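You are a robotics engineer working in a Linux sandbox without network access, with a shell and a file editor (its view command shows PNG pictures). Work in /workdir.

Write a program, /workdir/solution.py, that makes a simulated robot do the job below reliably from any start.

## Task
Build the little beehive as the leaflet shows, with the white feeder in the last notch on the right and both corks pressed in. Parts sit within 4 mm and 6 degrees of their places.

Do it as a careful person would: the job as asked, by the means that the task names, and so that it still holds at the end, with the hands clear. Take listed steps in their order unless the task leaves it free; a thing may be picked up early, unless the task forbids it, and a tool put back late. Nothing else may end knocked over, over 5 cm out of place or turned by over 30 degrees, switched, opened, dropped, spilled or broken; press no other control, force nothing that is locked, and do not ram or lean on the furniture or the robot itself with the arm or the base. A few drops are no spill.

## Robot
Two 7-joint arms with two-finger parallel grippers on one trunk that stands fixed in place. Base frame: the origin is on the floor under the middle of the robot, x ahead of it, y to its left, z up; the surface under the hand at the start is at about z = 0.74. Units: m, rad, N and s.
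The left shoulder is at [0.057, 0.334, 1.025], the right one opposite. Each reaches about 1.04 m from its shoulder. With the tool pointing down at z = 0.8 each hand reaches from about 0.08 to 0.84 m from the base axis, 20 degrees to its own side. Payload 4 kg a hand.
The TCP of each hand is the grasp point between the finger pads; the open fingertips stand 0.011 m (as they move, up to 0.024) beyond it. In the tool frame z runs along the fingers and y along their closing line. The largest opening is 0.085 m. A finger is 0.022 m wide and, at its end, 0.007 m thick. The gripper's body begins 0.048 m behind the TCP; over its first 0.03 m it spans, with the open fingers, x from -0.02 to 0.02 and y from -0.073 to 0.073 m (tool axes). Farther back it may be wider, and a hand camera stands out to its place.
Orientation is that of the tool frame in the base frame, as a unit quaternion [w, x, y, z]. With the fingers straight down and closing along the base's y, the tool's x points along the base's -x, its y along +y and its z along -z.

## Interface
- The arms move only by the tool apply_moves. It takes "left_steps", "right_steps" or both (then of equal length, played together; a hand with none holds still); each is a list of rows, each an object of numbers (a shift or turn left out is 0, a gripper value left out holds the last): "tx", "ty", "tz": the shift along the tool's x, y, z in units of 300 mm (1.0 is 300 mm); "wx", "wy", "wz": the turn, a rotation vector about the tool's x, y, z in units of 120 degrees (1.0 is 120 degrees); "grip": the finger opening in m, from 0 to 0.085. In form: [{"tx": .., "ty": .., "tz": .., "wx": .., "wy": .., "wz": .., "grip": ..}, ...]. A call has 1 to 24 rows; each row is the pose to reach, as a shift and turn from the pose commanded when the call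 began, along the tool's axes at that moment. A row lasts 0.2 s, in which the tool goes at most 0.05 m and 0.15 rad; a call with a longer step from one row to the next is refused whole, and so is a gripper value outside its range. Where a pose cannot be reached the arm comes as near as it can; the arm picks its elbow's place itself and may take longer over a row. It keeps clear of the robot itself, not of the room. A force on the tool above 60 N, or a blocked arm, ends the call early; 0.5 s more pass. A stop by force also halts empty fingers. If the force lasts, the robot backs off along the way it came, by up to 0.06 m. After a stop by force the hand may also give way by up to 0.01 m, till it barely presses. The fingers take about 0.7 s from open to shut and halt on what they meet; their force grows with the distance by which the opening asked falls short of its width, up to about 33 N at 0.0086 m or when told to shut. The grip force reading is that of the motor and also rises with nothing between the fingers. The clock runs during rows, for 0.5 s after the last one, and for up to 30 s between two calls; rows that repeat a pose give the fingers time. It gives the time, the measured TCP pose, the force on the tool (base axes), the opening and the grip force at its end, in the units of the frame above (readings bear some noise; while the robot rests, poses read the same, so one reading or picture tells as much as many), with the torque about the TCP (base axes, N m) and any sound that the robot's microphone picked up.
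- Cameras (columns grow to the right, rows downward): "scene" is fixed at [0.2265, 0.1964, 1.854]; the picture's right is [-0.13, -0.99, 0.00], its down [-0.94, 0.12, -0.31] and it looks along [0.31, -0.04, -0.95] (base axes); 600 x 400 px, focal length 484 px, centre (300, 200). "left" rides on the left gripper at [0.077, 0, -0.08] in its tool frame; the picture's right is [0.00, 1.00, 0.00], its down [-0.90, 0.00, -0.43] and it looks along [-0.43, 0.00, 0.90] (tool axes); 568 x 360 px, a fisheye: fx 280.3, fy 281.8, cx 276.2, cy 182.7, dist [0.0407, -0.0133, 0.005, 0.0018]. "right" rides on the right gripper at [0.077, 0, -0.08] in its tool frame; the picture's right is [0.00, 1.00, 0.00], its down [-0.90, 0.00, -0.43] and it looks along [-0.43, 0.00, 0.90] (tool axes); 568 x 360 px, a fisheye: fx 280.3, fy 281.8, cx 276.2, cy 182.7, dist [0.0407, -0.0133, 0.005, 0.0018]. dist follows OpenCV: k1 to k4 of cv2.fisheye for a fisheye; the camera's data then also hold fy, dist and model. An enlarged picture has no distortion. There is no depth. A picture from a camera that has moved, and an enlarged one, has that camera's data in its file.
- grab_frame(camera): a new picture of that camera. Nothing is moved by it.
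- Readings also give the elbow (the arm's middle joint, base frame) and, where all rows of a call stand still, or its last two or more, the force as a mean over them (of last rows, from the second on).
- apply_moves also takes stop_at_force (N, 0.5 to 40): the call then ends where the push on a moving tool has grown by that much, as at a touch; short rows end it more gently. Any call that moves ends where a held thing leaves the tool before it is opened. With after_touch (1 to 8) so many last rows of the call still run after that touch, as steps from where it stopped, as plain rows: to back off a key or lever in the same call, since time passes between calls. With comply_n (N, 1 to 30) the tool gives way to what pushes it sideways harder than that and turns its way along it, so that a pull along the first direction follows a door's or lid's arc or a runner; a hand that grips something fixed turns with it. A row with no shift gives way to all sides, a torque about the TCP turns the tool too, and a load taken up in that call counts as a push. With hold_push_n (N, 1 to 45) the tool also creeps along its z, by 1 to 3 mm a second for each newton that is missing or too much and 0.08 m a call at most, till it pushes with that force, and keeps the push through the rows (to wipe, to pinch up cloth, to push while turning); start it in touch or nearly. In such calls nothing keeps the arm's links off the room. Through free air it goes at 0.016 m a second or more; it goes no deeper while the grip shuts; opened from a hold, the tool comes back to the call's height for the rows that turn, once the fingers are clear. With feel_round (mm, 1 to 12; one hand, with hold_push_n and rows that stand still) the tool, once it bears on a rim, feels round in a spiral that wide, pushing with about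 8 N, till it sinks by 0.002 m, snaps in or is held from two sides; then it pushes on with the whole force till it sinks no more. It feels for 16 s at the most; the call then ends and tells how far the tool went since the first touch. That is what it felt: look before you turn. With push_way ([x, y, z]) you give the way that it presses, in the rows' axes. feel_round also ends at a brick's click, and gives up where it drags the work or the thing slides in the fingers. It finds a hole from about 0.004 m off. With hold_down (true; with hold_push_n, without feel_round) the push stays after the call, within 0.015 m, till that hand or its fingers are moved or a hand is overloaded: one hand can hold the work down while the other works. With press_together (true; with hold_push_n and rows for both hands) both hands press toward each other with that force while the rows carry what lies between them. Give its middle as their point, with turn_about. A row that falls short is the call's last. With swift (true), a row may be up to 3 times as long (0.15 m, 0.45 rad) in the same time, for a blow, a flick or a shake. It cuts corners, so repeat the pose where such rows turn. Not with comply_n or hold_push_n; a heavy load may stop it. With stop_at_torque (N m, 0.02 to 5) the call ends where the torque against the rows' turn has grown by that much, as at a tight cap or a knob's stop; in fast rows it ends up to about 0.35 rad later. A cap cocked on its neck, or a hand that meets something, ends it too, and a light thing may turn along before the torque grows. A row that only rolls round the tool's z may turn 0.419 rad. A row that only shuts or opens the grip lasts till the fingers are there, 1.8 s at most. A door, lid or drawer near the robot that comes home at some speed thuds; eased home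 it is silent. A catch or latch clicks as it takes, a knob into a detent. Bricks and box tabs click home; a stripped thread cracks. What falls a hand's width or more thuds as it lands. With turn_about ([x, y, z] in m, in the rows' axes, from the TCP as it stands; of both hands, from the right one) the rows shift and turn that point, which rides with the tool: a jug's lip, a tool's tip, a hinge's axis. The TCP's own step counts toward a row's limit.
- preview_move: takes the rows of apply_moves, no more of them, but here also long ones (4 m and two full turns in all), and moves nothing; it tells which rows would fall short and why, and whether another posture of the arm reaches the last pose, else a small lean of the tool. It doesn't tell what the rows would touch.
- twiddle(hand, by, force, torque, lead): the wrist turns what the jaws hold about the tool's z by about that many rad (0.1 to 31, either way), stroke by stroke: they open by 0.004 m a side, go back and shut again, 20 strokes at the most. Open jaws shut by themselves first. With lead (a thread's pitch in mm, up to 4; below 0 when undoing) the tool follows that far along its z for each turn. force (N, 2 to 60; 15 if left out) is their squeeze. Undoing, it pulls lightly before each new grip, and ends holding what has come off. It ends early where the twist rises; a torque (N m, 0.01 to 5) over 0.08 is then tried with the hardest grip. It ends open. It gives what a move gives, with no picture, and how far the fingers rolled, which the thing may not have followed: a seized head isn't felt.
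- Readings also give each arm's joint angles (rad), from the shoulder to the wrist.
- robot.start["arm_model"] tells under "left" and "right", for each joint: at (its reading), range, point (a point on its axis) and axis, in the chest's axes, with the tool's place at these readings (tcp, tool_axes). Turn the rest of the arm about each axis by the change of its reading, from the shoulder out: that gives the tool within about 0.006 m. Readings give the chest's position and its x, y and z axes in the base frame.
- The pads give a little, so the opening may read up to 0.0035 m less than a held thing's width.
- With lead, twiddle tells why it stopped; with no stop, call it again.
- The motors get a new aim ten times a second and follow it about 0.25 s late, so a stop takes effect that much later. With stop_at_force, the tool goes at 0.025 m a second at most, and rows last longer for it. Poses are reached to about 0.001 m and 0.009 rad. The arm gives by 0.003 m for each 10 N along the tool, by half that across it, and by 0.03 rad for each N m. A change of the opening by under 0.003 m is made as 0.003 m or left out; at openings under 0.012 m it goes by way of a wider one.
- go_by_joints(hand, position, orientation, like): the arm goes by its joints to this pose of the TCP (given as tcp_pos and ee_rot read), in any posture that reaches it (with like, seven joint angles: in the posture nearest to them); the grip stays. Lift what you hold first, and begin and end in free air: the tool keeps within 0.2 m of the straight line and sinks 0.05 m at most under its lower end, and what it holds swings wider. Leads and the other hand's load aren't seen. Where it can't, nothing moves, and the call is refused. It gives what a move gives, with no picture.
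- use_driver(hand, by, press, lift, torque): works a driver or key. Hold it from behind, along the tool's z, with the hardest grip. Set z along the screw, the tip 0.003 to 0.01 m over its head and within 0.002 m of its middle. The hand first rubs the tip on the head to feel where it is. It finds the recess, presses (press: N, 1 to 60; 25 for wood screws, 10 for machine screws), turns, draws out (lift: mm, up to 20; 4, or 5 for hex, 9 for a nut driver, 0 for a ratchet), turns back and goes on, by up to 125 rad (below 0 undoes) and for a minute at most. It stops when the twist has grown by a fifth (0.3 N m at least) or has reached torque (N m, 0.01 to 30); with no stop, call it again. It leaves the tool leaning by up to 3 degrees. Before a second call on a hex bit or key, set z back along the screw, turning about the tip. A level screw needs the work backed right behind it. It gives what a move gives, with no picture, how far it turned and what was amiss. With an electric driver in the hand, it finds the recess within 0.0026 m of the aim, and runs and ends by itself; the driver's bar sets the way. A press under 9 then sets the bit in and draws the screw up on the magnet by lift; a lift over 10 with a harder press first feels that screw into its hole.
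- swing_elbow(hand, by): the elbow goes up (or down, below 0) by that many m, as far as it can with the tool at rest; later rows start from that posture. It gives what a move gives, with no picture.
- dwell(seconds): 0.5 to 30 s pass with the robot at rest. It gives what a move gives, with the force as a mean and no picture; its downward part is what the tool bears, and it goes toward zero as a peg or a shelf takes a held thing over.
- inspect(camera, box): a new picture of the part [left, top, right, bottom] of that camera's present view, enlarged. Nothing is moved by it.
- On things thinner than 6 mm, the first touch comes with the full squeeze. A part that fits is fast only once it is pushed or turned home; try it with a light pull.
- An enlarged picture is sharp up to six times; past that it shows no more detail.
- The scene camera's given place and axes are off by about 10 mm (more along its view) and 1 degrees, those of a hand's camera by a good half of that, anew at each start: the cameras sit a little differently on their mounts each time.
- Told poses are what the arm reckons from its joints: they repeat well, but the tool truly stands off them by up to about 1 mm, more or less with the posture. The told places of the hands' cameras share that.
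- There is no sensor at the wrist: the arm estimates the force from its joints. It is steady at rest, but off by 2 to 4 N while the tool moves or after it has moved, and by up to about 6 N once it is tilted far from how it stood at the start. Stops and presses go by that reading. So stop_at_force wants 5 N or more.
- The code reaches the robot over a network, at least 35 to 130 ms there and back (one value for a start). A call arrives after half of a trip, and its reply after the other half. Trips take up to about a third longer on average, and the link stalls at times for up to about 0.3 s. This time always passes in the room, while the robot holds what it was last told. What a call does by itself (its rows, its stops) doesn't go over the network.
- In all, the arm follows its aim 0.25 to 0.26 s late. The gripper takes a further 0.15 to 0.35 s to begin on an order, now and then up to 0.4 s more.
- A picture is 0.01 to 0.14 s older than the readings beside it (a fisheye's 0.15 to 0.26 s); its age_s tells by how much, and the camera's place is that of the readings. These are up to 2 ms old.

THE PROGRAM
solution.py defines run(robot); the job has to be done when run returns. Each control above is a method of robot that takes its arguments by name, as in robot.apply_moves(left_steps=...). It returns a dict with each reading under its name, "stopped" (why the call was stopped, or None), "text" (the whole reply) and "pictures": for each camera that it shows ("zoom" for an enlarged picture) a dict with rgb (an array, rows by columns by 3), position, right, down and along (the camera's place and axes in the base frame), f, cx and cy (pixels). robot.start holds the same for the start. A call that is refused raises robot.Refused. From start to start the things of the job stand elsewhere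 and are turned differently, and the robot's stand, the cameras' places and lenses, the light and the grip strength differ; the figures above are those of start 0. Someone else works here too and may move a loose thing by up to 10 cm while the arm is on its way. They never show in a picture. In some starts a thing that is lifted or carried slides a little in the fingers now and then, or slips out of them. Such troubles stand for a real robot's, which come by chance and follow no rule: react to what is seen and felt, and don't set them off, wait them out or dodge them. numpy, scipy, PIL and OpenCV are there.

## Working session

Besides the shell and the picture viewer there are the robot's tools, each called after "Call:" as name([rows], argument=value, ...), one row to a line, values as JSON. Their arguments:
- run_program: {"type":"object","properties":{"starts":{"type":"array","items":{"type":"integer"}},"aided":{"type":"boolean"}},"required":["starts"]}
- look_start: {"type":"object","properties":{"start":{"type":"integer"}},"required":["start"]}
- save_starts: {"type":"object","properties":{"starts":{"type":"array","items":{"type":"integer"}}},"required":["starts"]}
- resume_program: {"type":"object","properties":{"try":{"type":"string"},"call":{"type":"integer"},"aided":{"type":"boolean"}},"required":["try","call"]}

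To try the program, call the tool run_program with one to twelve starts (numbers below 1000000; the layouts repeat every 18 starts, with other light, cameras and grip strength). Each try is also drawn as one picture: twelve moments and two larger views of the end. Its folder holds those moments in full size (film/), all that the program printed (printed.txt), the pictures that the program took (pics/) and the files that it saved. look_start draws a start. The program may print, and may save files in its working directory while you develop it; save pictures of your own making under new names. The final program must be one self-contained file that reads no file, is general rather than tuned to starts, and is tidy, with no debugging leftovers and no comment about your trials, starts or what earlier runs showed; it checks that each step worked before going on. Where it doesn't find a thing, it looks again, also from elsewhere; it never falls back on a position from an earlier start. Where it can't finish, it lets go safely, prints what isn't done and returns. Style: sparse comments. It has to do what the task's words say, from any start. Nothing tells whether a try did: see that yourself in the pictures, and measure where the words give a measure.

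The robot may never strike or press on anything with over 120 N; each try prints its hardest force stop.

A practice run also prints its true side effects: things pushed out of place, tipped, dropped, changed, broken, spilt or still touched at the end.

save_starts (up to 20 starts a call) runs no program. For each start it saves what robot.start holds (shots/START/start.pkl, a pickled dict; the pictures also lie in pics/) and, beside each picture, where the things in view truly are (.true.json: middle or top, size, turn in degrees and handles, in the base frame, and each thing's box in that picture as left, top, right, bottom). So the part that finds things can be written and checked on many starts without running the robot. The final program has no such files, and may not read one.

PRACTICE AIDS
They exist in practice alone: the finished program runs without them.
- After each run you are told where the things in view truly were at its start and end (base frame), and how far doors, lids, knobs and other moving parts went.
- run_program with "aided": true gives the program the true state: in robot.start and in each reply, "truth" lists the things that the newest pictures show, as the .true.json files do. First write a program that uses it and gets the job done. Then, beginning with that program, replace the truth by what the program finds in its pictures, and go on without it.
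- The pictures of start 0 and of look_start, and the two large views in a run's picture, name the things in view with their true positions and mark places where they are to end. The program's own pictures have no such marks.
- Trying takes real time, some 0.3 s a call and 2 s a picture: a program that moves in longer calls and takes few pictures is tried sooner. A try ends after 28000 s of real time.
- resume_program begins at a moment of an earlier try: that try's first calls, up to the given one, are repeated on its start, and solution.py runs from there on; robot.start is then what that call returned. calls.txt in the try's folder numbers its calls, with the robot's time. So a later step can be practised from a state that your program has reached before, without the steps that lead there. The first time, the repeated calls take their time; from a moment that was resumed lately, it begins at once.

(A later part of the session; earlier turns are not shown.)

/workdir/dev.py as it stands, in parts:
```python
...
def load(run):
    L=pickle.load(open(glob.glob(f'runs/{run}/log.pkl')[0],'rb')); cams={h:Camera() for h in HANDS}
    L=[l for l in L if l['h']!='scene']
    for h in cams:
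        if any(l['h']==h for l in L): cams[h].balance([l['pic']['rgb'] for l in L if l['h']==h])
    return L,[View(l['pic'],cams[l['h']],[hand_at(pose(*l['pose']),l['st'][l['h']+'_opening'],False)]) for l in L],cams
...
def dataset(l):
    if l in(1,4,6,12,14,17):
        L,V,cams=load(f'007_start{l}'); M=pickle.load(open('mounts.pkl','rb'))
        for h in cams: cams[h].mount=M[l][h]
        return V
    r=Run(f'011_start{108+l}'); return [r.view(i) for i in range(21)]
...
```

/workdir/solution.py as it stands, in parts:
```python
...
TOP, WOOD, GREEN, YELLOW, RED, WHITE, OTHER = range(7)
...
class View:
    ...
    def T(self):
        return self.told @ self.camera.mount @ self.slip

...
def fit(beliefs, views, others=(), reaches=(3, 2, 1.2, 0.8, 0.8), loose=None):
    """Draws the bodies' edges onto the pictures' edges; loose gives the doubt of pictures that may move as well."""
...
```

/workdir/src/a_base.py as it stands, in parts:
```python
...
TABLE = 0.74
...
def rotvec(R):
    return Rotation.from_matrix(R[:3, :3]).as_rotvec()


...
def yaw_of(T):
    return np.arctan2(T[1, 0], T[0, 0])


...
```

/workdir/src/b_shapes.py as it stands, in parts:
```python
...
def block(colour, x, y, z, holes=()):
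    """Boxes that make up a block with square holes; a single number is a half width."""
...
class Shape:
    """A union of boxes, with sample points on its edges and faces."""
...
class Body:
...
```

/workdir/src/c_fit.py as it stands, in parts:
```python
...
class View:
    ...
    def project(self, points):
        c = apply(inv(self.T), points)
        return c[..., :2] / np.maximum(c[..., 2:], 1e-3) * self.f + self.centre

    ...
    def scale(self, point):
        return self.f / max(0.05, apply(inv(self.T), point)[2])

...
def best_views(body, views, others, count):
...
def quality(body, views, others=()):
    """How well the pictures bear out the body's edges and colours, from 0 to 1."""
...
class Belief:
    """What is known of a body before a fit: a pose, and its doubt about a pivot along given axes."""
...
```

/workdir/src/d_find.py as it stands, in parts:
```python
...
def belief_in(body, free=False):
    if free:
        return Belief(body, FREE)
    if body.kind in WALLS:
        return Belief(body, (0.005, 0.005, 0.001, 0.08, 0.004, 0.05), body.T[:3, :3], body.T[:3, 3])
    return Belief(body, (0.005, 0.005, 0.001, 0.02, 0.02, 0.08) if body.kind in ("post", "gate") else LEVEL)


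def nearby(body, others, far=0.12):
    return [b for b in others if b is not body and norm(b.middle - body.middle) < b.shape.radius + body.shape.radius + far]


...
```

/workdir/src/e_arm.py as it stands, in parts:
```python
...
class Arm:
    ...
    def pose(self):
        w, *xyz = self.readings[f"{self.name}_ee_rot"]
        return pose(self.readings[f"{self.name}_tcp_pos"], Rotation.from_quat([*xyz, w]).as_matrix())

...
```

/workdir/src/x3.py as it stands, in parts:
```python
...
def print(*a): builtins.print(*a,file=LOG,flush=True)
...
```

```bash
cd /workdir; cat src/d_find.py
```

```text
# ---------------------------------------------------------------- finding the things

COUNTS = {"floor": 1, "roof": 1, "screen": 1, "stand": 1, "feeder": 1, "frame": 5, "front": 1, "rack": 1, "back": 1,
          "side": 2, "strip": 1, "gate": 1, "post": 4, "cork": 2, "leaflet": 1}
WALLS, HANGERS, FIXTURES = ("side", "back", "front"), ("frame", "feeder"), ("stand", "rack", "strip", "leaflet")
HOLDS = [*(("stand", kind, at(x, 0, 96)) for kind in HANGERS for x in range(-100, 101, 40)),
         *(("rack", kind, at(0, y, 6)) for kind in WALLS for y in (-75, -25, 25, 75)),
         *(("strip", "post", at(x, 0, 30)) for x in STRIP_SOCKETS),
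         ("strip", "gate", at(STRIP_SLOT - 1.55, 0, 8, PI / 2))]
LEVEL = (0.005, 0.005, 0.001, 0.004, 0.004, 0.05)
FREE = (0.005, 0.005, 0.005, 0.08, 0.08, 0.08)
SEEN, SURE = 0.48, 0.66


def spins(count, span=2 * PI, tilt=(0, 0, 0)):
    return [rot(EZ * span * k / count) @ rot(tilt) for k in range(count)]


def resting(shape, rotations, height=0):
    return [pose(np.r_[-(R @ shape.middle)[:2], TABLE + height * MM - (shape.corners @ R[2]).min()], R) for R in rotations]


def usual_rests(kind, shape):
    rotations = {"post": spins(6, PI / 2) + spins(30, PI, EX * PI / 2), "cork": spins(1), "floor": spins(90),
                 "gate": spins(24, tilt=-EX * PI / 2) + spins(24, tilt=EX * 1.29) + spins(24, tilt=EY * PI / 2),
                 "leaflet": spins(90, tilt=EX * PI / 3), "stand": spins(90)}.get(kind, spins(45, PI))
    return resting(shape, rotations, 6 if kind in WALLS else 16 if kind in HANGERS else 0)


def odd_rests(kind, shape):
    if kind not in ("post", "gate"):
        return []
    leans = [R @ roll for tilt in np.arange(0.17, 1.6, 0.17) for R in spins(int(30 * np.sin(tilt)), tilt=EX * tilt)
             for roll in (spins(2, PI / 2) if kind == "post" else spins(2))]
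    return resting(shape, leans) + resting(shape, spins(30, tilt=EX * PI / 2), DECK)


def guesses(kind, known):
    """Poses that follow from a known holder, or from the things in it."""
    return ([b.T @ T for holder, part, T in HOLDS if part == kind for b in known if b.kind == holder]
            + [pose([*(b.T @ inv(T))[:2, 3], TABLE], rot(EZ * yaw_of(b.T)))
               for holder, part, T in HOLDS if holder == kind != "strip" for b in known if b.kind == part])


def look_alikes(body):
    """Poses in which the body has much the same outline."""
    def about(R, *point):
        return at(*point) @ pose(R=R) @ inv(at(*point))
    flip = rot(EX * PI)
    if body.kind == "post":
        turns = [F @ pose(R=R) for F in (np.eye(4), about(flip, 0, 0, 60), about(flip, 0, 0, 53)) for R in spins(4)]
    elif body.kind == "gate":
        turns = [about(F @ R, 0, -1.5, 34) for F in (np.eye(3), flip) for R in spins(2)]
    else:
        turns = [pose(R=R) for R in spins(2 if body.kind in ("floor", "front", "strip", "stand") else 1)]
    return [shifted(body.T @ T, EZ * (body.bottom - body.put(body.T @ T).bottom)) for T in turns]


def belief_in(body, free=False):
    if free:
        return Belief(body, FREE)
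    if body.kind in WALLS:
        return Belief(body, (0.005, 0.005, 0.001, 0.08, 0.004, 0.05), body.T[:3, :3], body.T[:3, 3])
    return Belief(body, (0.005, 0.005, 0.001, 0.02, 0.02, 0.08) if body.kind in ("post", "gate") else LEVEL)


def nearby(body, others, far=0.12):
    return [b for b in others if b is not body and norm(b.middle - body.middle) < b.shape.radius + body.shape.radius + far]


def settle(body, views, others, wide=1.0, free=False):
    """Brings a rough pose onto the pictures, and picks the best of its look-alikes."""
    near = nearby(body, others)
    views = best_views(body, views, near, 5)
    body.quality = 0.0
    if not views:
        return body
    shift, swing = wide * max(0.004, 0.06 * body.shape.radius), wide * np.clip(0.006 / body.shape.radius, 0.05, 0.15)
    axes, spread = rot(EZ * yaw_of(body.T)), np.array([shift, shift, 0, 0.07 * (body.kind in WALLS), 0, swing])
    if free:
        axes, spread = body.T[:3, :3], np.array([shift, shift, shift, swing, swing, 0.25])
    elif body.kind == "post" and body.T[2, 2] > 0.9:
        spread[5] = 0.25
    polish(body, views, near, spread, axes, first=900)
    if quality(body, views, near) < 0.2:
        return body
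    trials = [body.put(T) for T in look_alikes(body)]
    for trial in trials:
        if len(trials) > 1:
            polish(trial, views, near, 0.4 * spread, axes, rounds=3)
        fit([belief_in(trial, free)], views, near, (2.5, 1.5, 1.2))
        trial.quality = quality(trial, views, near)
    best = max(trials, key=lambda t: t.quality)
    body.T, body.quality = best.T, best.quality
    return body


def clashes(body, others):
    points = apply(body.T, thin(body.shape.face - 0.002 * body.shape.normal, 150))
    for other in nearby(body, others, 0):
        local = apply(inv(other.T), points)
        alike = other.kind == body.kind or {other.kind, body.kind} <= {*WALLS} or {other.kind, body.kind} <= {*HANGERS}
        if alike and (np.abs(local - other.shape.middle) < other.shape.half).all(1).mean() > 0.15:
            return True
        if other.shape.inside(local).mean() > 0.15:
            return True
    return body.bottom < TABLE - 0.005


def search(kind, count, views, known, shape=None):
    """Finds up to count more things of a kind among the known ones."""
    shape, trials = shape or SHAPES[kind], []

    def chosen(least):
        found = []
        for trial in sorted(trials, key=lambda t: -t.quality):
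            if trial.quality > least and len(found) < count and not clashes(trial, found):
                found.append(trial)
        return found

    def attempt(poses, wide=1.0, free=False):
        for T in poses:
            trial, others = Body(kind, T, shape), known + chosen(SURE)
            if len(chosen(SURE)) < count and not clashes(trial, others if wide < 1 else chosen(SURE)):
                if not clashes(settle(trial, views, others, wide, free), others):
                    trials.append(trial)
    attempt(guesses(kind, known), 0.6)
    for rests in (usual_rests(kind, shape), odd_rests(kind, shape)):
        if rests and len(chosen(SURE)) < count:
            space = ColourSpace(views, known + chosen(SURE), set(shape.tint.tolist()))
            attempt(space.propose(shape, rests, 2 * (count - len(chosen(SURE))) + 3), free=len(rests) > 200)
    note("search", kind, [round(float(t.quality), 2) for t in trials if t.quality])  # DEV
    return chosen(SEEN)


def search_all(views, known):
    """Adds what the pictures show of the missing things to the known ones."""
    def missing(kind):
        return COUNTS[kind] - sum(b.kind == kind for b in known)
    for kind in [*COUNTS, "rack", "stand", *WALLS, *HANGERS]:
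        if kind == "stand" and missing(kind) and missing("frame") == 5 and missing("feeder"):
            hung = [Body("frame" if x < 100 else "feeder", at(x, 0, 96)) for x in range(-100, 101, 40)]
            load = [Body(kind, np.eye(4)), *hung]
            for stand in search(kind, 1, views, known, Group(load)):
                carry(load, stand.T)
                known += load
                for body in hung:
                    if settle(body, views, known, 0.3).quality < SEEN:
                        known.remove(body)
        if missing(kind):
            known += search(kind, missing(kind), views, known)


def survey_ground(views, known):
    """Blocks round whatever else stands on or behind the table, and spots well inside the table's rim."""
    space = ColourSpace(views, known, {TOP, ANY}, 0.008)
    solid = np.cumprod((space.share[TOP] < 0.1) & (space.share[ANY] > 0.5), axis=0)
    heights = ndimage.maximum_filter(ndimage.grey_opening(solid.sum(0) * (space.inland > 0), 4), 3) * space.cell
    lattice = np.zeros(heights.shape, bool)
    lattice[::3, ::3] = True
    boxes = block(OTHER, (space.spots(space.inland > 0)[:, 0].max() / MM + 10, 1400), 1000, (0, 350))
    for (x, y, _), height in zip(space.spots(lattice & (heights > 0)) / MM, heights[lattice & (heights > 0)]):
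        boxes += block(OTHER, around(x, 12), around(y, 12), (0, height / MM))
    return Body("clutter", pose(EZ * TABLE), Shape(boxes, pitch=0)), space.spots(lattice & (space.inland > 0.06))


def floor_in(view, T):
    """The floor's pose in the camera's own frame, if this picture shows it well."""
    body = Body("floor", T)
    if view.sees(apply(T, thin(body.shape.face, 80)), []).mean() < 0.55:
        return None
    polish(body, [view], [], [0.009, 0.009, 0.004, 0, 0, 0.03], rounds=6, first=900)
    fit([Belief(body, [0.02] * 6)], [view], reaches=(4, 3, 2, 1.5, 1, 1))
    return inv(view.T) @ body.T if quality(body, [view]) > 0.55 else None


def find_floor(views):
    """A rough pose of the floor, from pictures whose cameras are not yet calibrated."""
    for T in ColourSpace(views, [], {WOOD, YELLOW}).propose(SHAPES["floor"], usual_rests("floor", SHAPES["floor"]), 3):
        for view in best_views(Body("floor", T), views, [], 3):
            seen = floor_in(view, T)
            if seen is not None:
                board = SHAPES["floor"].face[SHAPES["floor"].tint == YELLOW]
                return max(look_alikes(Body("floor", view.T @ seen)),
                           key=lambda P: sum(v.tinted(apply(P, board)[None], YELLOW).sum() for v in views))
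    return None


def calibrate(camera, rolled, others, floor):
    """Learns the camera's mount from pictures of the floor; those in rolled differ only by a roll of the wrist."""
    rolled, others = ([(v.told, T) for v in group for T in [floor_in(v, floor)] if T is not None]
                      for group in (rolled, others))
    if len(rolled) < 2:
        return None

    def unpack(x):
        return (pose(x[:3], rot(x[3:6])), pose([x[6], x[7], TABLE], rot(EZ * x[8])), pose(x[9:12], rot(x[12:])))

    def misfit(x):
        mount, place, sag = unpack(x)
        errors = [x[:6] / 0.01, x[9:] / np.repeat([0.001, 0.003], 3)]
        for group, seen_at, doubt in ((rolled, place @ sag, (0.0002, 0.0015)), (others, place, (0.0015, 0.004))):
            for told, T in group:
                D = inv(seen_at) @ told @ mount @ T
                errors.append(np.r_[D[:3, 3], rotvec(D)] / np.repeat(doubt, 3))
        return np.concatenate(errors)
    start = np.r_[np.zeros(6), floor[:2, 3], yaw_of(floor), np.zeros(6)]
    result = least_squares(misfit, start, loss="soft_l1", x_scale=0.001)
    camera.mount, place, _ = unpack(result.x)
    note("calibrated", len(rolled), len(others), (result.x * 1000).round(1), result.fun.std().round(2))  # DEV
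    return place
```

```bash
cd /workdir; cat src/e_arm.py src/f_survey.py src/z_dev.py
```

```text
# ---------------------------------------------------------------- the arms

ZOOM = [101, 75, 451, 275]
TOUCH = 7.0


class Trouble(Exception):
    """A step did not work as planned."""


def clearance(points, slack, bodies, far=0.06):
    """The least distance from the points, each less its slack, to the bodies."""
    middle = points.mean(0)
    spread = np.linalg.norm(points - middle, axis=1).max() + slack.max()
    for body in bodies:
        if norm(body.middle - middle) < spread + body.shape.radius + far:
            local = apply(inv(body.T), points)
            near = (np.abs(local - body.shape.middle) < body.shape.half + max(far, 0) + slack[:, None]).all(1)
            if near.any():
                far = min(far, (body.shape.distance(local[near]) - slack[near]).min())
    return far


def room(body, bodies, far=0.06):
    return clearance(apply(body.T, body.shape.skin), body.shape.slack, bodies, far)


def between(A, B, share):
    return pose(A[:3, 3] + share * (B[:3, 3] - A[:3, 3]), A[:3, :3] @ rot(share * rotvec(inv(A) @ B)))


def limb(a, b):
    z = unit(b - a)
    x = unit(np.cross(EY + 0.01 * EX, z))
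    return Body("arm", pose(a, np.c_[x, np.cross(z, x), z]), Shape(block(OTHER, 52, 52, (-50, norm(b - a) / MM + 50)), pitch=0))


class Arm:
    def __init__(self, robot, readings, name):
        self.robot, self.readings, self.name = robot, readings, name
        self.side, self.camera = 1 if name == "left" else -1, Camera()
        model = readings["arm_model"][name]
        chest = pose(readings["chest position"], np.array(readings["chest axes"]).T)
        self.limits, self.zero = np.array(model["range"]), np.array(model["at"])
        self.points = apply(chest, np.array(model["point"]))
        self.axes = unit(np.array(model["axis"]) @ chest[:3, :3].T)
        self.tool = chest @ pose(model["tcp"], rot(rotvec(np.array(model["tool_axes"]).T)))
        self.upright, points, axes = self.forward(np.zeros(7))
        self.signs = np.sign(axes.sum(1))
        self.shoulder = np.r_[points[0, :2], points[1, 2]]
        self.offset = self.upright[1, 3] - self.shoulder[1]
        self.lengths = np.diff([points[1, 2], points[3, 2], points[5, 2], self.upright[2, 3]])
        self.column = limb(self.shoulder - 0.3 * EZ, self.shoulder)

    @property
    def pose(self):
        w, *xyz = self.readings[f"{self.name}_ee_rot"]
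        return pose(self.readings[f"{self.name}_tcp_pos"], Rotation.from_quat([*xyz, w]).as_matrix())

    @property
    def joints(self):
        return np.array(self.readings[f"{self.name}_joint angles"])

    @property
    def opening(self):
        return self.readings[f"{self.name}_opening"]

    @property
    def force(self):
        return np.array(self.readings[f"{self.name}_contact_force"])

    def forward(self, q):
        T, points, axes = np.eye(4), [], []
        for point, axis, angle in zip(self.points, self.axes, q - self.zero):
            points.append(apply(T, point))
            axes.append(T[:3, :3] @ axis)
            R = rot(axis * angle)
            T = T @ pose(point - R @ point, R)
        return T @ self.tool, np.array(points), np.array(axes)

    def solve(self, T, joints=7):
        """The joint angles for a tool pose with the elbow up, or None if one of the first so many is out of range."""
        upper, fore, hand = self.lengths
        x, y, z = T[:3, 3] - hand * T[:3, 2] - self.shoulder
        out = np.sqrt(max(x * x + y * y - self.offset ** 2, 0))
        bend = np.arccos(np.clip((out * out + z * z - upper ** 2 - fore ** 2) / (2 * upper * fore), -1, 1))
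        if out < 0.1 or not 0.3 < bend < self.limits[3, 1] - 0.06:
            return None
        heading = np.arctan2(y, x) - np.arctan2(self.offset, out)
        lean = np.arctan2(out, z) - np.arctan2(fore * np.sin(bend), upper + fore * np.cos(bend))
        M = rot(-EY * (lean + bend)) @ rot(-EZ * heading) @ T[:3, :3] @ self.upright[:3, :3].T
        sign = -1 if M[0, 2] < -0.7 * abs(M[1, 2]) else 1
        q = self.signs * [heading, lean, 0, bend, np.arctan2(sign * M[1, 2], sign * M[0, 2]),
                          sign * np.arccos(np.clip(M[2, 2], -1, 1)), np.arctan2(sign * M[2, 1], -sign * M[2, 0])]
        return q if ((q > self.limits[:, 0] + 0.06) & (q < self.limits[:, 1] - 0.06))[:joints].all() else None

    def facing(self, point, tilt):
        """The tool's axes with the fingers down, leaning away from the shoulder toward a point."""
        return rot(EZ * np.arctan2(*(point - self.shoulder)[1::-1])) @ rot(EX * PI) @ rot(EY * tilt)

    def bodies(self, q):
        T, points, _ = self.forward(q)
        return [limb(points[1], points[3]), limb(points[3], points[5]), hand_at(T, 0.085)]

    @property
    def rest(self):
        return np.array([1.25 * self.side * self.signs[0], 0, 0, 1.7, 0, 1.44, np.clip(self.joints[6], -1.6, 1.6)])

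    def call(self, control, **arguments):
        reply = getattr(self.robot, control)(**arguments)
        self.readings.update(reply)
        trace(self, control, arguments, reply)  # DEV
        return reply

    def move(self, *poses, pace=0.045, **options):
        """Goes straight from pose to pose; tells whether nothing stopped it."""
        way = [self.pose]
        for T in poses:
            start, (far, angle) = way[-1], gap(way[-1], T)
            count = int(max(far / pace, angle / 0.13)) + 1
            way += [between(start, T, (k + 1) / count) for k in range(count)]
        for k in range(0, len(way) - 1, 24):
            steps = [inv(way[k]) @ T for T in way[k + 1:k + 25]]
            rows = [dict(zip(("tx", "ty", "tz", "wx", "wy", "wz"), np.r_[D[:3, 3] / 0.3, rotvec(D) * 1.5 / PI].tolist()))
                    for D in steps]
            if self.call("apply_moves", **{f"{self.name}_steps": rows}, **options)["stopped"]:
                return False
        return True

    def grip(self, opening):
        self.call("apply_moves", **{f"{self.name}_steps": [{"grip": float(np.clip(opening, 0, 0.085))}]})

    def swing(self, goal):
        start = self.joints
        legs = int(np.max(np.abs(goal - start) / [1.0, 1.2, 1.2, 1.5, 1.3, 1.3, 7])) + 1
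        for k in range(legs):
            way = [start + (goal - start) * (k + share) / legs for share in np.linspace(0.1, 1, 10)]
            T = self.forward(way[-1])[0]
            *xyz, w = Rotation.from_matrix(T[:3, :3]).as_quat().tolist()
            try:
                free = not self.call("go_by_joints", hand=self.name, position=T[:3, 3].tolist(), orientation=[w, *xyz],
                                     like=way[-1].tolist())["stopped"]
            except self.robot.Refused:
                note("REFUSED", way[-1])  # DEV
                free = self.move(*(self.forward(q)[0] for q in way))
            if not free:
                raise Trouble("the arm was stopped on its way")

    def travel(self, goal, obstacles, load=None):
        """Goes up, over and down to a pose; load is the held body, posed in the tool's frame."""
        def free(T):
            return min(room(b.put(T @ b.T), obstacles) for b in (hand_at(np.eye(4), self.opening), load) if b)

        def exits(T, q, joints):
            inward, least = unit((self.shoulder - T[:3, 3]) * [1, 1, 0]), min(free(T) - 0.004, 0.015)
            found, low = [(0, T, q)], self.solve(T, 0)
            for rise in (0.035, 0.07, 0.11, 0.16, 0.22):
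                for pull in (0, 0.03, 0.06, 0.1, 0.15):
                    up = shifted(T, rise * EZ + pull * inward)
                    high = self.solve(up, joints)
                    if high is not None and all(free(between(T, up, s)) > least for s in (0.2, 0.4, 0.7, 1)):
                        step = high[:4] - (q if low is None else low)[:4]
                        near = q + np.r_[step, 0, -(step[1] + step[3]) * np.cos(q[4]), 0]
                        found.append((rise + pull, up, high if joints == 7 else near))
                        break
            return found
        start, end, best = self.pose, self.solve(goal), None
        if end is None:
            raise Trouble("out of reach")
        far, angle = gap(start, goal)
        if far < 0.15 and angle < 0.5 and np.abs(end - self.joints).max() < 1:
            if all(free(between(start, goal, s)) > 0.015 for s in np.linspace(0.1, 0.9, 7)):
                best = (1, start, None, None)
        routes = [] if best else itertools.product(exits(start, self.joints, 4), exits(goal, end, 7))
        for (_, up, a), (_, _, b) in sorted(routes, key=lambda r: r[0][0] + r[1][0]):
            least = 1
            for q in np.linspace(a, b, int(np.abs((b - a) * [20, 20, 10, 12, 8, 10, 4]).max()) + 2):
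                least = min(least, free(self.forward(q)[0]))
                if best and least <= best[0]:
                    break
            else:
                best = (least, up, a, b)
                if least > 0.05:
                    break
        if not best or best[0] < 0.012:
            raise Trouble("no free way for the arm")
        _, up, _, over = best
        if gap(start, up)[0] > MM and not self.move(up):
            raise Trouble("the arm was stopped on its way")
        if over is not None:
            self.swing(over)
        if max(gap(self.pose, goal) / np.array([0.003, 0.02])) > 1 and not self.move(goal):
            raise Trouble("the arm was stopped on its way")

    def look(self, blinds=()):
        time.sleep(0.3)
        picture = self.call("inspect", camera=self.name, box=ZOOM)["pictures"]["zoom"]
        return View(picture, self.camera, [hand_at(self.pose, self.opening, False), *blinds])


# ---------------------------------------------------------------- the bench

LOOKOUTS = {"left": ((0.3, 0.52), (0.52, 0.6), (0.74, 0.52), (0.76, 0.28), (0.52, 0.38), (0.32, 0.26), (0.42, 0.06), (0.62, 0.12)),
            "right": ((0.32, -0.46), (0.58, -0.45), (0.46, -0.3), (0.34, -0.14), (0.66, -0.14))}
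TABLE_TOP = Body("table", pose(EZ * TABLE), Shape(block(OTHER, (-300, 1300), 1000, (-100, 0)), pitch=0))


class Bench:
    """The two arms, and what their cameras have shown of the things on the table."""

    def __init__(self, robot):
        readings = dict(robot.start)
        self.arms = [Arm(robot, readings, name) for name in HANDS]
        self.things = []
        self.clutter = [TABLE_TOP.put(pose(EZ * (TABLE + 0.16)))]

    def other(self, arm):
        return self.arms[arm is self.arms[0]]

    def surroundings(self, arm):
        other = self.other(arm)
        return [TABLE_TOP, arm.column, other.column, *other.bodies(other.rest), *self.clutter]

    def park(self, arm):
        if np.abs(arm.joints - arm.rest)[:6].max() > 0.45:
            arm.travel(arm.forward(arm.rest)[0], [TABLE_TOP, *self.clutter, *self.things])

    def go(self, arm, T, load=None):
        self.park(self.other(arm))
        arm.travel(T, self.surroundings(arm) + self.things, load)

    def look(self, arm):
        return arm.look(self.other(arm).bodies(self.other(arm).joints))

    def look_from(self, arm, spot):
        eye = np.array([*spot, 1.2])
        R = arm.facing(eye, 0.35)
        self.go(arm, pose(eye - R @ [0.077, 0, -0.08], R))
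        return self.look(arm)

    def rolled_views(self, arm, floor):
        R = arm.facing(floor[:3, 3], 0.25)
        q = arm.solve(pose(floor[:3, 3] - 0.25 * R[:, 2], R))
        views = []
        for q[6] in (2.1, 0.7, -0.7, -2.1):
            self.go(arm, arm.forward(q)[0])
            views.append(self.look(arm))
        return views


def run(robot):
    bench = Bench(robot)
    for arm in bench.arms:
        arm.grip(0)
        views = [bench.look_from(arm, spot) for spot in LOOKOUTS[arm.name]]
        arm.camera.balance([v.rgb for v in views])
        if arm.side > 0:
            floor = find_floor(views)
        rolled = bench.rolled_views(arm, floor)
        floor = calibrate(arm.camera, rolled, views, floor)
        keep("camera", arm.name, arm.camera.mount, arm.camera.cast, floor)
    print(bench.arms[0].readings["clock"])
import pickle as _pk
np.set_printoptions(precision=3, suppress=True, linewidth=220, legacy="1.25")
_LOG = open("log.txt", "w"); _KEEP = open("keep.pkl", "wb"); _N = {"pic": 0, "call": 0, "t": time.time()}
def note(*a): print(*a, file=_LOG, flush=True)
def keep(*a): _pk.dump((_N["pic"] - 1, *a), _KEEP); _KEEP.flush()
def trace(arm, control, arguments, reply):
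    _N["call"] += 1
    if control == "inspect":
        _N["pic"] += 1
        keep("view", arm.name, arm.pose, arm.opening, reply.get("truth"))
        note(f"   #{_N['call']} pic {_N['pic'] - 1}")
        return
    odd = [k for k in reply if "reach" in k]
    rows = arguments.get(arm.name + "_steps", [{}])
    what = "jgo" if control == "go_by_joints" else f"grip {rows[0]['grip']:.3f}" if "grip" in rows[0] else "move" + "".join(f" {k[:9]}={v}" for k, v in arguments.items() if "steps" not in k and "way" not in k)
    note(f"   #{_N['call']} {reply['clock']:.0f}s/{time.time() - _N['t']:.0f} {arm.name[0]} {what}", (arm.pose[:3, 3] * 1000).round(1), "F", arm.force, "o", arm.opening,
         *(["q", arm.joints.round(2)] if what == "jgo" else []), *(["STOP", reply["stopped"][:60]] if reply["stopped"] else []), *odd)
```

```bash
cd /workdir; cat dev.py; cat t6.py; cat mock.py; cat t9.py; ls v | head -50
```

```text
import pickle,glob,sys,json,os
os.environ['OMP_NUM_THREADS']=os.environ['OPENBLAS_NUM_THREADS']='1'
VERB=True
def note(*a):
    if VERB: print(*a)
def keep(*a): pass
def trace(*a): pass
for _n in['a_base','b_shapes','b2_kit','c_fit','d_find','e_arm','f_bench','g_plan','h_build']:
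    if os.path.exists(f'src/{_n}.py'): exec(compile(open(f'src/{_n}.py').read(),f'src/{_n}.py','exec'))
cv2.setNumThreads(1)
_m=open('meas.py').read(); exec(_m[_m.index('def bundle'):_m.index('def rests')])
np.set_printoptions(precision=2,suppress=True,linewidth=200,legacy='1.25')
def load(run):
    L=pickle.load(open(glob.glob(f'runs/{run}/log.pkl')[0],'rb')); cams={h:Camera() for h in HANDS}
    L=[l for l in L if l['h']!='scene']
    for h in cams:
        if any(l['h']==h for l in L): cams[h].balance([l['pic']['rgb'] for l in L if l['h']==h])
    return L,[View(l['pic'],cams[l['h']],[hand_at(pose(*l['pose']),l['st'][l['h']+'_opening'],False)]) for l in L],cams
class Run:
    def __init__(s,name):
        s.dir=sorted(glob.glob(f'runs/*{name}'))[-1]; s.K=[]; f=open(s.dir+'/keep.pkl','rb')
        while True:
            try: s.K.append(pickle.load(f))
            except EOFError: break
        s.cams={h:Camera() for h in HANDS}; s.meta=[k for k in s.K if k[1]=='view']
        for k in s.K:
            if k[1]=='camera': s.cams[k[2]].mount,s.cams[k[2]].cast=k[3:5]
        s.files=sorted(glob.glob(s.dir+'/pics/*_zoom.png'),key=lambda f:int(os.path.basename(f).split('_')[0]))
    def view(s,i):
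        p=json.load(open(s.files[i][:-3]+'json')); p['rgb']=cv2.imread(s.files[i])[:,:,::-1].copy(); m=s.meta[i]
        v=View(p,s.cams[m[2]],[hand_at(m[3],m[4],False)]); v.tool=m[3]; return v
def dataset(l):
    if l in(1,4,6,12,14,17):
        L,V,cams=load(f'007_start{l}'); M=pickle.load(open('mounts.pkl','rb'))
        for h in cams: cams[h].mount=M[l][h]
        return V
    r=Run(f'011_start{108+l}'); return [r.view(i) for i in range(21)]
def drawb(v,bodies):
    im=v.rgb.copy()
    for b in bodies:
        P=apply(b.T,b.shape.edge)
        for u in v.project(P[v.sees(P,bodies)]): cv2.circle(im,tuple((u*16).round().astype(int)),10,(0,0,255),-1,cv2.LINE_AA,4)
    return im
def truth(s):
    T={}
    for c in['scene','left','right']:
        for t in json.load(open(f'shots/{s%18}/pics/000_{c}.true.json'))['things']: T[(t['name'],tuple(t['centre']))]=t
    return list(T.values())
NAMES={'hive floor':'floor','floor screen':'screen','corner post':'post','hive side':'side','hive back':'back','hive front':'front','entrance gate':'gate','comb frame':'frame'}
PAL=np.array([[120,60,60],[230,200,150],[0,160,0],[255,220,0],[255,0,0],[255,255,255],[0,0,0],[0,200,255],[255,0,255]],np.uint8)
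exec(open('dev.py').read())
VERB=len(sys.argv)<3
for s in map(int,sys.argv[1:]):
    V=dataset(s); known=[]; t00=time.time(); search_all(V,known)
    out=[f'{k}:'+'/'.join(f'{b.quality*100:.0f}' for b in known if b.kind==k) for k in COUNTS if any(0<b.quality<.62 for b in known if b.kind==k)]
    out+=[f'MISS-{k}' for k,n in COUNTS.items() if sum(b.kind==k for b in known)<n]
    for t in truth(s):
        k=NAMES.get(t['name']); e=[(b.middle-t['centre'])*1000 for b in known if b.kind==k]
        if e and norm(min(e,key=norm))>3: out.append(f"ERR {k} {t['centre']} {min(e,key=norm).round(1)}")
    cl,spots=survey_ground(V,known)
    print(s,f'{time.time()-t00:.0f}s',len(cl.shape.lo),*out,flush=True)
    pickle.dump(([(b.kind,b.T) for b in known],list(zip(cl.shape.lo,cl.shape.hi,cl.shape.colours)),spots),open(f'v/known{s}.pkl','wb'))
if VERB: sheet([drawb(V[i],known) for i in((3,4,6,11,13,14) if len(V)<21 else(2,4,5,12,14,16))])
"""kinematics-only stand-in for the robot"""
import pickle,os,sys,numpy as np
class Mock:
    class Refused(Exception): pass
    def __init__(s,n,G):
        s.G=G; s.start=pickle.load(open(f'/workdir/shots/{n}/start.pkl','rb')); s.st=dict(s.start); s.arms={h:G['Arm'](None,s.st,h) for h in G['HANDS']}
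    def set(s,h,T,q):
        *xyz,w=s.G['Rotation'].from_matrix(T[:3,:3]).as_quat()
        s.st.update({h+'_tcp_pos':T[:3,3].tolist(),h+'_ee_rot':[w,*xyz],h+'_joint angles':list(q),'stopped':None})
    def go_by_joints(s,hand,position,orientation,like):
        a=s.arms[hand]; s.st['clock']+=1+np.abs(a.joints-like).max()/0.5; s.set(hand,a.forward(np.array(like))[0],like); return dict(s.st)
    def apply_moves(s,**k):
        G=s.G; h='left' if 'left_steps' in k else 'right'; a=s.arms[h]; T0=a.pose; q=a.joints; s.st['stopped']=None
        for r in k[h+'_steps']:
            s.st['clock']+=0.2
            if 'grip' in r: s.st[h+'_opening']=r['grip']
            T=T0@G['pose'](0.3*np.array([r.get(n,0) for n in('tx','ty','tz')]),G['rot'](np.pi/1.5*np.array([r.get(n,0) for n in('wx','wy','wz')])))
            for it in range(6):
                F,P,A=a.forward(q); e=np.r_[T[:3,3]-F[:3,3],0.3*G['rotvec'](T@G['inv'](F))]; J=np.vstack([np.cross(A,F[:3,3]-P).T,0.3*A.T])
                q=np.clip(q+J.T@np.linalg.solve(J@J.T+1e-5*np.eye(6),e),*a.limits.T)
            if np.linalg.norm(e)>0.003: print('SHORT',h,T[:3,3],q)
            s.set(h,T,q)
        s.st['clock']+=0.5
        return dict(s.st)
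    def inspect(s,camera,box):
        C=s.arms[camera].pose@s.G['pose']([.077,0,-.08],np.array([[0,1,0],[-.902,0,-.432],[-.432,0,.902]]).T)
        return {**s.st,'pictures':{'zoom':dict(rgb=np.full((568,568,3),100,np.uint8),f=373,cx=284,cy=300,position=C[:3,3],right=C[:3,0],down=C[:3,1],along=C[:3,2])}}
def program():
    os.makedirs('/tmp/m',exist_ok=True); os.chdir('/tmp/m'); G={}; exec(compile(open('/workdir/solution.py').read(),'/workdir/solution.py','exec'),G)
    import types,time; G['time']=types.SimpleNamespace(sleep=lambda t:0,time=time.time,process_time=time.process_time); return G
from mock import *
import json
G=program()
for s in range(18):
    c=[t for c in('scene','left','right') for t in json.load(open(f'/workdir/shots/{s}/pics/000_{c}.true.json'))['things'] if t['name']=='hive floor'][0]['centre']
    G['find_floor']=G['calibrate']=lambda *a:G['pose']([c[0]+.018,c[1],.74])
    G['run'](Mock(s,G))
hues.pkl
known0.pkl
known1.pkl
known10.pkl
known11.pkl
known12.pkl
known13.pkl
known14.pkl
known15.pkl
known16.pkl
known17.pkl
known2.pkl
known3.pkl
known4.pkl
known5.pkl
known6.pkl
known7.pkl
known8.pkl
known9.pkl
leaf.png
m.png
m1.png
m2.png
m3.png
o1
o2
scene0.png
scene1.png
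scene2.png
```

View /workdir/start0/pics/000_scene.png

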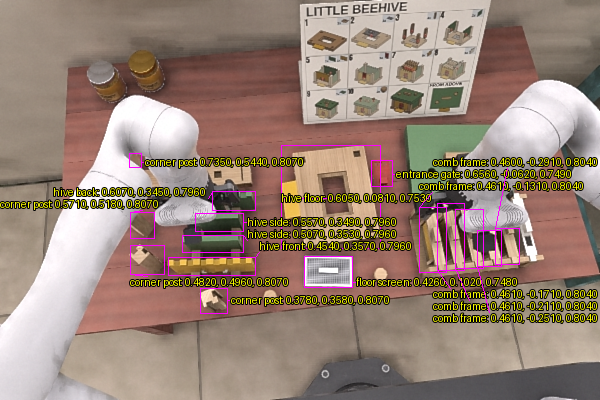

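View /workdir/v/leaf.png

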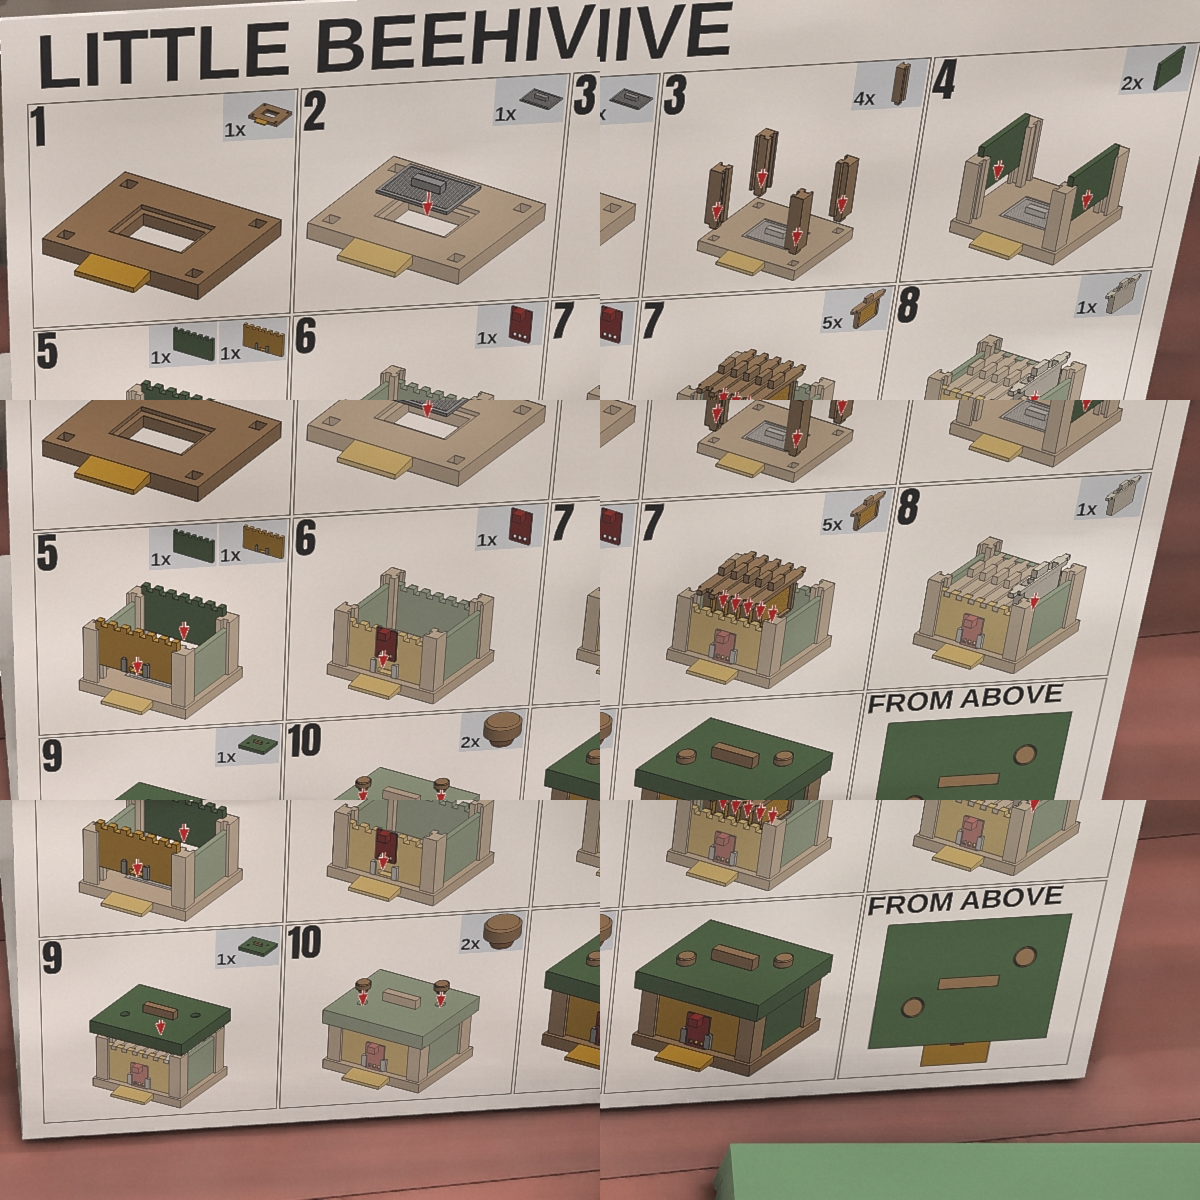

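```bash
cd /workdir; sed -n '/def bundle/,/def rests/p' meas.py; ls runs; python3 - <<'E'
exec(open('dev.py').read())
for s in range(18):
    K=pickle.load(open(f'v/known{s}.pkl','rb'))[0]
    def f(k): return ' '.join(f"({T[0,3]:.2f},{T[1,3]:.2f},{np.degrees(yaw_of(T)):.0f})" if k not in('post','cork','gate') else f"({T[0,3]:.2f},{T[1,3]:.2f})" for kk,T in K if kk==k)
    print(s,*[k[:3]+f(k) for k in('floor','screen','rack','strip','stand','roof','gate','cork')])
E
```

```text
def bundle(things,obs,V,mounts,reaches,cal=True,dims=False,pv=(0.0005,0.001),verbose=True):
    """things: name->[shape name,T]; obs: (thing,view idx)"""
    names=list(things); cams=list(mounts); vs=sorted({v for _,v in obs})
    for v in vs:
        if not hasattr(V[v],'told0'): V[v].told0=V[v].told.copy()
    for it,reach in enumerate(reaches):
        cols={}; 
        def col(k,n=1):
            if k not in cols: cols[k]=sum(c[1] for c in cols.values()),n
            return cols[k][0]
        rows=[]
        for t,vi in obs:
            v=V[vi]; sh=SHAPES[things[t][0]]; T=things[t][1]
            P=apply(T,sh.edge); W=sh.way@T[:3,:3].T
            m=v.edges_of(Body(*things[t]),[Body(*x) for k,x in things.items() if k!=t])
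            if len(m)<5: continue
            P=P[m];W=W[m]
            C=v.T; c=apply(inv(C),P); rpx=max(2,reach*MM*v.f/np.median(c[:,2]))
            n,off,st=v.find_edges(P,W,rpx)
            g=np.c_[n,-(n*c[:,:2]).sum(1)/c[:,2]]*(v.f/c[:,2:]); gw=g@C[:3,:3].T
            w=np.minimum(st/15,1)/(1+(off/(rpx*0.3))**2)/max(0.5,rpx*.3)**2/8
            blocks=[(col(('t',t),6),np.c_[gw,np.cross(P-T[:3,3],gw)]),(col(('v',vi),6),-np.c_[g,np.cross(c,g)])]
            if cal: blocks.append((col(('c',v.camera),6),-np.c_[g,np.cross(c,g)]))
            if dims and it>=len(reaches)-2:
                gl=gw@T[:3,:3]; E=sh.edge[m]; Wl=sh.way[m]
                for a in range(3):
                    for val in np.unique(np.r_[sh.lo[:,a],sh.hi[:,a]].round(6)):
                        k=(np.abs(E[:,a]-val)<1e-6)&(np.abs(Wl[:,a])<1e-6)
                        if k.any(): blocks.append((col(('d',things[t][0],a,round(val*1000,2))),(gl[:,a]*k)[:,None]))
            rows.append((blocks,off,w,st))
        N=sum(c[1] for c in cols.values()); H=np.zeros((N,N)); b=np.zeros(N)
        for blocks,off,w,st in rows:
            idx=np.concatenate([np.arange(c,c+J.shape[1]) for c,J in blocks]); J=np.hstack([J for c,J in blocks])
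            H[np.ix_(idx,idx)]+=J.T@(J*w[:,None]); b[idx]+=J.T@(w*off)
        for k,(c,n) in cols.items():
            e=np.zeros(n)
            if k[0]=='t':
                T=things[k[1]][1]; s=np.array([.02,.02,.02,.1,.1,.1])
                if k[1] in FLAT: s[2:5]=1e-5; e[2]=FLAT[k[1]]-T[2,3]
            if k[0]=='v': s=np.repeat(pv,3); D=inv(V[k[1]].told)@V[k[1]].told0; e=np.r_[D[:3,3],rotvec(D)]
            if k[0]=='c': s=np.repeat([.02,.03],3)
            if k[0]=='d': s=np.array([.002])
            H[c:c+n,c:c+n]+=np.diag(1/s**2); b[c:c+n]+=e/s**2
        x=np.linalg.solve(H,b); D={}
        for k,(c,n) in cols.items():
            d=x[c:c+n]
            if k[0]=='t': things[k[1]][1]=nudged(things[k[1]][1],d,things[k[1]][1][:3,3])
            if k[0]=='v': V[k[1]].told=V[k[1]].told@pose(d[:3],rot(d[3:]))
            if k[0]=='c': k[1].mount=k[1].mount@pose(d[:3],rot(d[3:]))
            if k[0]=='d' and H[c,c]>1/0.0004**2: D.setdefault((k[1],'xyz'[k[2]]),[]).append((k[3],k[3]+d[0]*1000))
    if verbose:
        o=np.concatenate([r[1][r[3]>8] for r in rows]); print('med resid px',np.median(np.abs(o)))
        for k in sorted(D): print(*k,' '.join(f'{a:g}>{b:.2f}' for a,b in sorted(D[k])))
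def draw(v,things):
    im=v.rgb.copy()
    for s,T in things.values():
        P=apply(T,SHAPES[s].edge); m=v.sees(P,[Body(s,TT) for s,TT in things.values()])
        for u in v.project(P[m]): cv2.circle(im,tuple((u*16).round().astype(int)),10,(0,0,255),-1,cv2.LINE_AA,4)
    return im
def sheet(ims,fn='v/m.png',n=3):
    ims=[cv2.copyMakeBorder(i[:568,:568],0,max(0,568-i.shape[0]),0,max(0,568-i.shape[1]),0) for i in ims]
    n=min(n,len(ims))
    while len(ims)%n: ims.append(np.zeros_like(ims[0]))
    cv2.imwrite(fn,np.vstack([np.hstack(ims[i:i+n]) for i in range(0,len(ims),n)])[:,:,::-1])
def onplane(v,uv,z):
    d=v.T[:3,:3]@np.r_[(np.array(uv)-v.centre)/v.f,1]; return v.T[:3,3]+d*(z-v.T[2,3])/d[2]
def tri(*a):
    A=np.zeros((3,3));b=np.zeros(3)
    for v,uv in a:
        d=unit(v.T[:3,:3]@np.r_[(np.array(uv)-v.centre)/v.f,1]); M=np.eye(3)-np.outer(d,d);A+=M;b+=M@v.T[:3,3]
    return np.linalg.solve(A,b)
def show(T): return f"{T[:3,3]*1000} {np.degrees(Rotation.from_matrix(T[:3,:3]).as_euler('ZYX'))}"
FLAT={'floor':.74,'screen':.74,'roof':.74}

def rests(kind,Rs,zs=(0,)):
002_start1
003_start0
004_start0
006_start0
007_start1
007_start12
007_start14
007_start17
007_start4
007_start6
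008_start0
009_start0
010_start100
010_start101
011_start108
011_start110
011_start111
011_start113
011_start115
011_start116
011_start117
011_start118
011_start119
011_start121
011_start123
011_start124
0 flo(0.60,0.06,-179) scr(0.43,0.10,83) rac(0.53,0.35,85) str(0.69,0.41,-90) sta(0.46,-0.23,-90) roo(0.66,-0.25,84) gat(0.69,-0.06) cor
1 flo(0.57,0.10,-90) scr(0.38,0.12,101) rac(0.44,0.37,88) str(0.66,0.45,-99) sta(0.42,-0.19,-85) roo(0.63,-0.20,87) gat(0.72,0.13) cor(0.39,0.00)
2 flo(0.52,0.05,-90) scr(0.34,0.11,92) rac(0.44,0.32,100) str(0.59,0.35,-90) sta(0.35,-0.23,-92) roo(0.56,-0.22,90) gat(0.71,0.02) cor(0.30,0.23) (0.34,-0.04)
3 flo(0.58,-0.03,-88) scr(0.38,0.01,83) rac(0.47,0.28,84) str(0.64,0.30,-90) sta(0.40,-0.33,-86) roo(0.63,-0.35,95) gat(0.35,0.28) cor(0.41,-0.10) (0.39,0.33)
4 flo(0.69,0.02,-85) scr(0.47,0.06,1) rac(0.53,0.35,89) str(0.79,0.35,-86) sta(0.45,-0.23,-88) roo(0.66,-0.26,94) gat(0.39,0.21) cor
5 flo(0.56,-0.05,-89) scr(0.38,-0.07,93) rac(0.45,0.23,87) str(0.62,0.27,-96) sta(0.40,-0.39,-91) roo(0.59,-0.44,90) gat(0.70,0.03) cor(0.40,-0.18) (0.37,0.04)
6 flo(0.51,0.01,-91) scr(0.32,-0.02,88) rac(0.39,0.29,79) str(0.69,0.23,-90) sta(0.36,-0.32,-93) roo(0.59,-0.25,91) gat(0.56,0.25) cor(0.36,0.17) (0.45,-0.16)
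7 flo(0.58,0.08,-91) scr(0.38,0.10,3) rac(0.47,0.35,81) str(0.63,0.40,-90) sta(0.40,-0.21,-93) roo(0.61,-0.24,94) gat(0.77,0.50) cor(0.35,0.01)
8 flo(0.57,0.00,-90) scr(0.37,-0.03,113) rac(0.46,0.26,92) str(0.63,0.30,-90) sta(0.42,-0.32,-86) roo(0.62,-0.34,91) gat(0.38,0.40) cor(0.53,-0.15) (0.39,0.11)
9 flo(0.52,0.08,-91) scr(0.32,0.13,72) rac(0.42,0.37,89) str(0.59,0.40,-90) sta(0.36,-0.23,-89) roo(0.57,-0.30,91) gat(0.69,0.13) cor(0.44,0.27) (0.30,-0.06)
10 flo(0.62,0.04,-89) scr(0.41,0.04,84) rac(0.50,0.35,75) str(0.69,0.35,-90) sta(0.47,-0.28,-97) roo(0.68,-0.29,93) gat(0.52,0.19) cor(0.40,0.16)
11 flo(0.54,0.07,-98) scr(0.31,0.12,96) rac(0.40,0.41,93) str(0.58,0.41,-90) sta(0.38,-0.25,-88) roo(0.56,-0.21,89) gat(0.74,0.16) cor(0.29,0.01) (0.34,0.26)
12 flo(0.53,-0.08,-96) scr(0.31,0.04,83) rac(0.40,0.21,86) str(0.58,0.25,-90) sta(0.37,-0.39,-86) roo(0.57,-0.37,88) gat(0.55,0.16) cor(0.31,-0.16)
13 flo(0.47,0.01,90) scr(0.29,0.03,38) rac(0.39,0.31,89) str(0.53,0.36,-90) sta(0.32,-0.29,-82) roo(0.53,-0.34,88) gat(0.62,0.10) cor(0.26,-0.07) (0.39,0.18)
14 flo(0.54,0.13,16) scr(0.33,0.15,4) rac str(0.57,0.42,-87) sta(0.36,-0.18,-91) roo(0.59,-0.18,90) gat(0.65,0.60) cor(0.30,0.05) (0.31,0.24)
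15 flo(0.57,-0.02,-91) scr(0.37,-0.03,0) rac(0.49,0.26,84) str(0.71,0.31,-71) sta(0.41,-0.32,-84) roo(0.64,-0.28,86) gat(0.83,0.04) cor(0.41,-0.11)
16 flo(0.60,0.11,86) scr(0.41,0.12,47) rac(0.47,0.33,99) str(0.64,0.39,-94) sta(0.40,-0.22,-92) roo(0.62,-0.16,91) gat(0.71,0.53) cor(0.43,0.02)
17 flo(0.67,-0.06,-89) scr(0.44,0.05,87) rac(0.51,0.28,62) str(0.68,0.25,-90) sta(0.46,-0.34,-90) roo(0.67,-0.37,91) gat(0.50,0.10) cor
```

```bash
cd /workdir; cat > t10.py <<'E'
exec(open('dev.py').read())
ims=[]
for s in (2,5,8):
    V=dataset(s); known=[Body(k,T) for k,T in pickle.load(open(f'v/known{s}.pkl','rb'))[0]]
    big=[b for b in known if b.kind not in('cork','leaflet','gate')]
    t=time.time(); fit([belief_in(b,b.kind=='post') for b in big],V,known,(3,2,1.5,1.2),loose={v:(0.0015,0.003) for v in V}); print(time.time()-t)
    print(np.array([np.r_[v.slip[:3,3],rotvec(v.slip)]*1000 for v in V]).std(0))
    for c in [b for b in known if b.kind=='cork']:
        vs=best_views(c,V,nearby(c,known),8)
        row=[]
        for v in vs[:6]:
            u=v.project(c.middle).round().astype(int); k=int(v.scale(c.middle)*0.028)
            p=cv2.copyMakeBorder(v.rgb,60,60,60,60,0)[u[1]+60-k:u[1]+60+k,u[0]+60-k:u[0]+60+k]
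            row.append(cv2.resize(p,(180,180),interpolation=cv2.INTER_CUBIC))
        while len(row)<6: row.append(row[0]*0)
        ims.append(np.hstack(row))
        best=[]
        for H in range(18,32,2):
          for h in (6,8,10,12,14):
            sh=Shape([b for x,y in((14.3,3.5),(13,7),(10.4,10.4),(7,13),(3.5,14.3)) for b in block(WOOD,x,y,(H-h,H))],rings=[(0,0,H,15),(0,0,H-h,15)],pitch=2,round_=True)
            b=Body('cork',pose([*c.T[:2,3],TABLE]),sh); fit([Belief(b,(.005,.005,1e-5,1e-5,1e-5,1e-5))],vs,nearby(c,known),(3,2,1.5,1.2)); best.append((round(quality(b,vs,nearby(c,known)),3),H,h))
        print(s,sorted(best)[::-1][:5])
cv2.imwrite('v/m.png',np.vstack(ims)[:,:,::-1])
E
python3 t10.py
```

```text
1.9052996635437012
[0.62 0.43 0.57 0.89 1.05 1.06]
2 [(0.823, 20, 10), (0.803, 22, 12), (0.747, 22, 10), (0.737, 20, 8), (0.733, 20, 12)]
2 [(0.905, 22, 10), (0.837, 22, 12), (0.8, 22, 8), (0.8, 22, 6), (0.765, 20, 8)]
1.729520320892334
[0.51 0.46 0.39 0.68 1.14 0.76]
5 [(0.843, 22, 10), (0.776, 20, 8), (0.761, 22, 6), (0.757, 22, 12), (0.744, 22, 8)]
5 [(0.818, 20, 10), (0.8, 22, 10), (0.786, 22, 12), (0.778, 20, 8), (0.733, 22, 6)]
1.7931954860687256
[0.45 0.43 0.34 0.85 0.98 0.66]
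8 [(0.873, 20, 10), (0.869, 22, 12), (0.866, 22, 10), (0.806, 20, 8), (0.801, 22, 6)]
8 [(0.881, 22, 12), (0.868, 20, 10), (0.851, 22, 10), (0.795, 20, 8), (0.774, 20, 12)]
```

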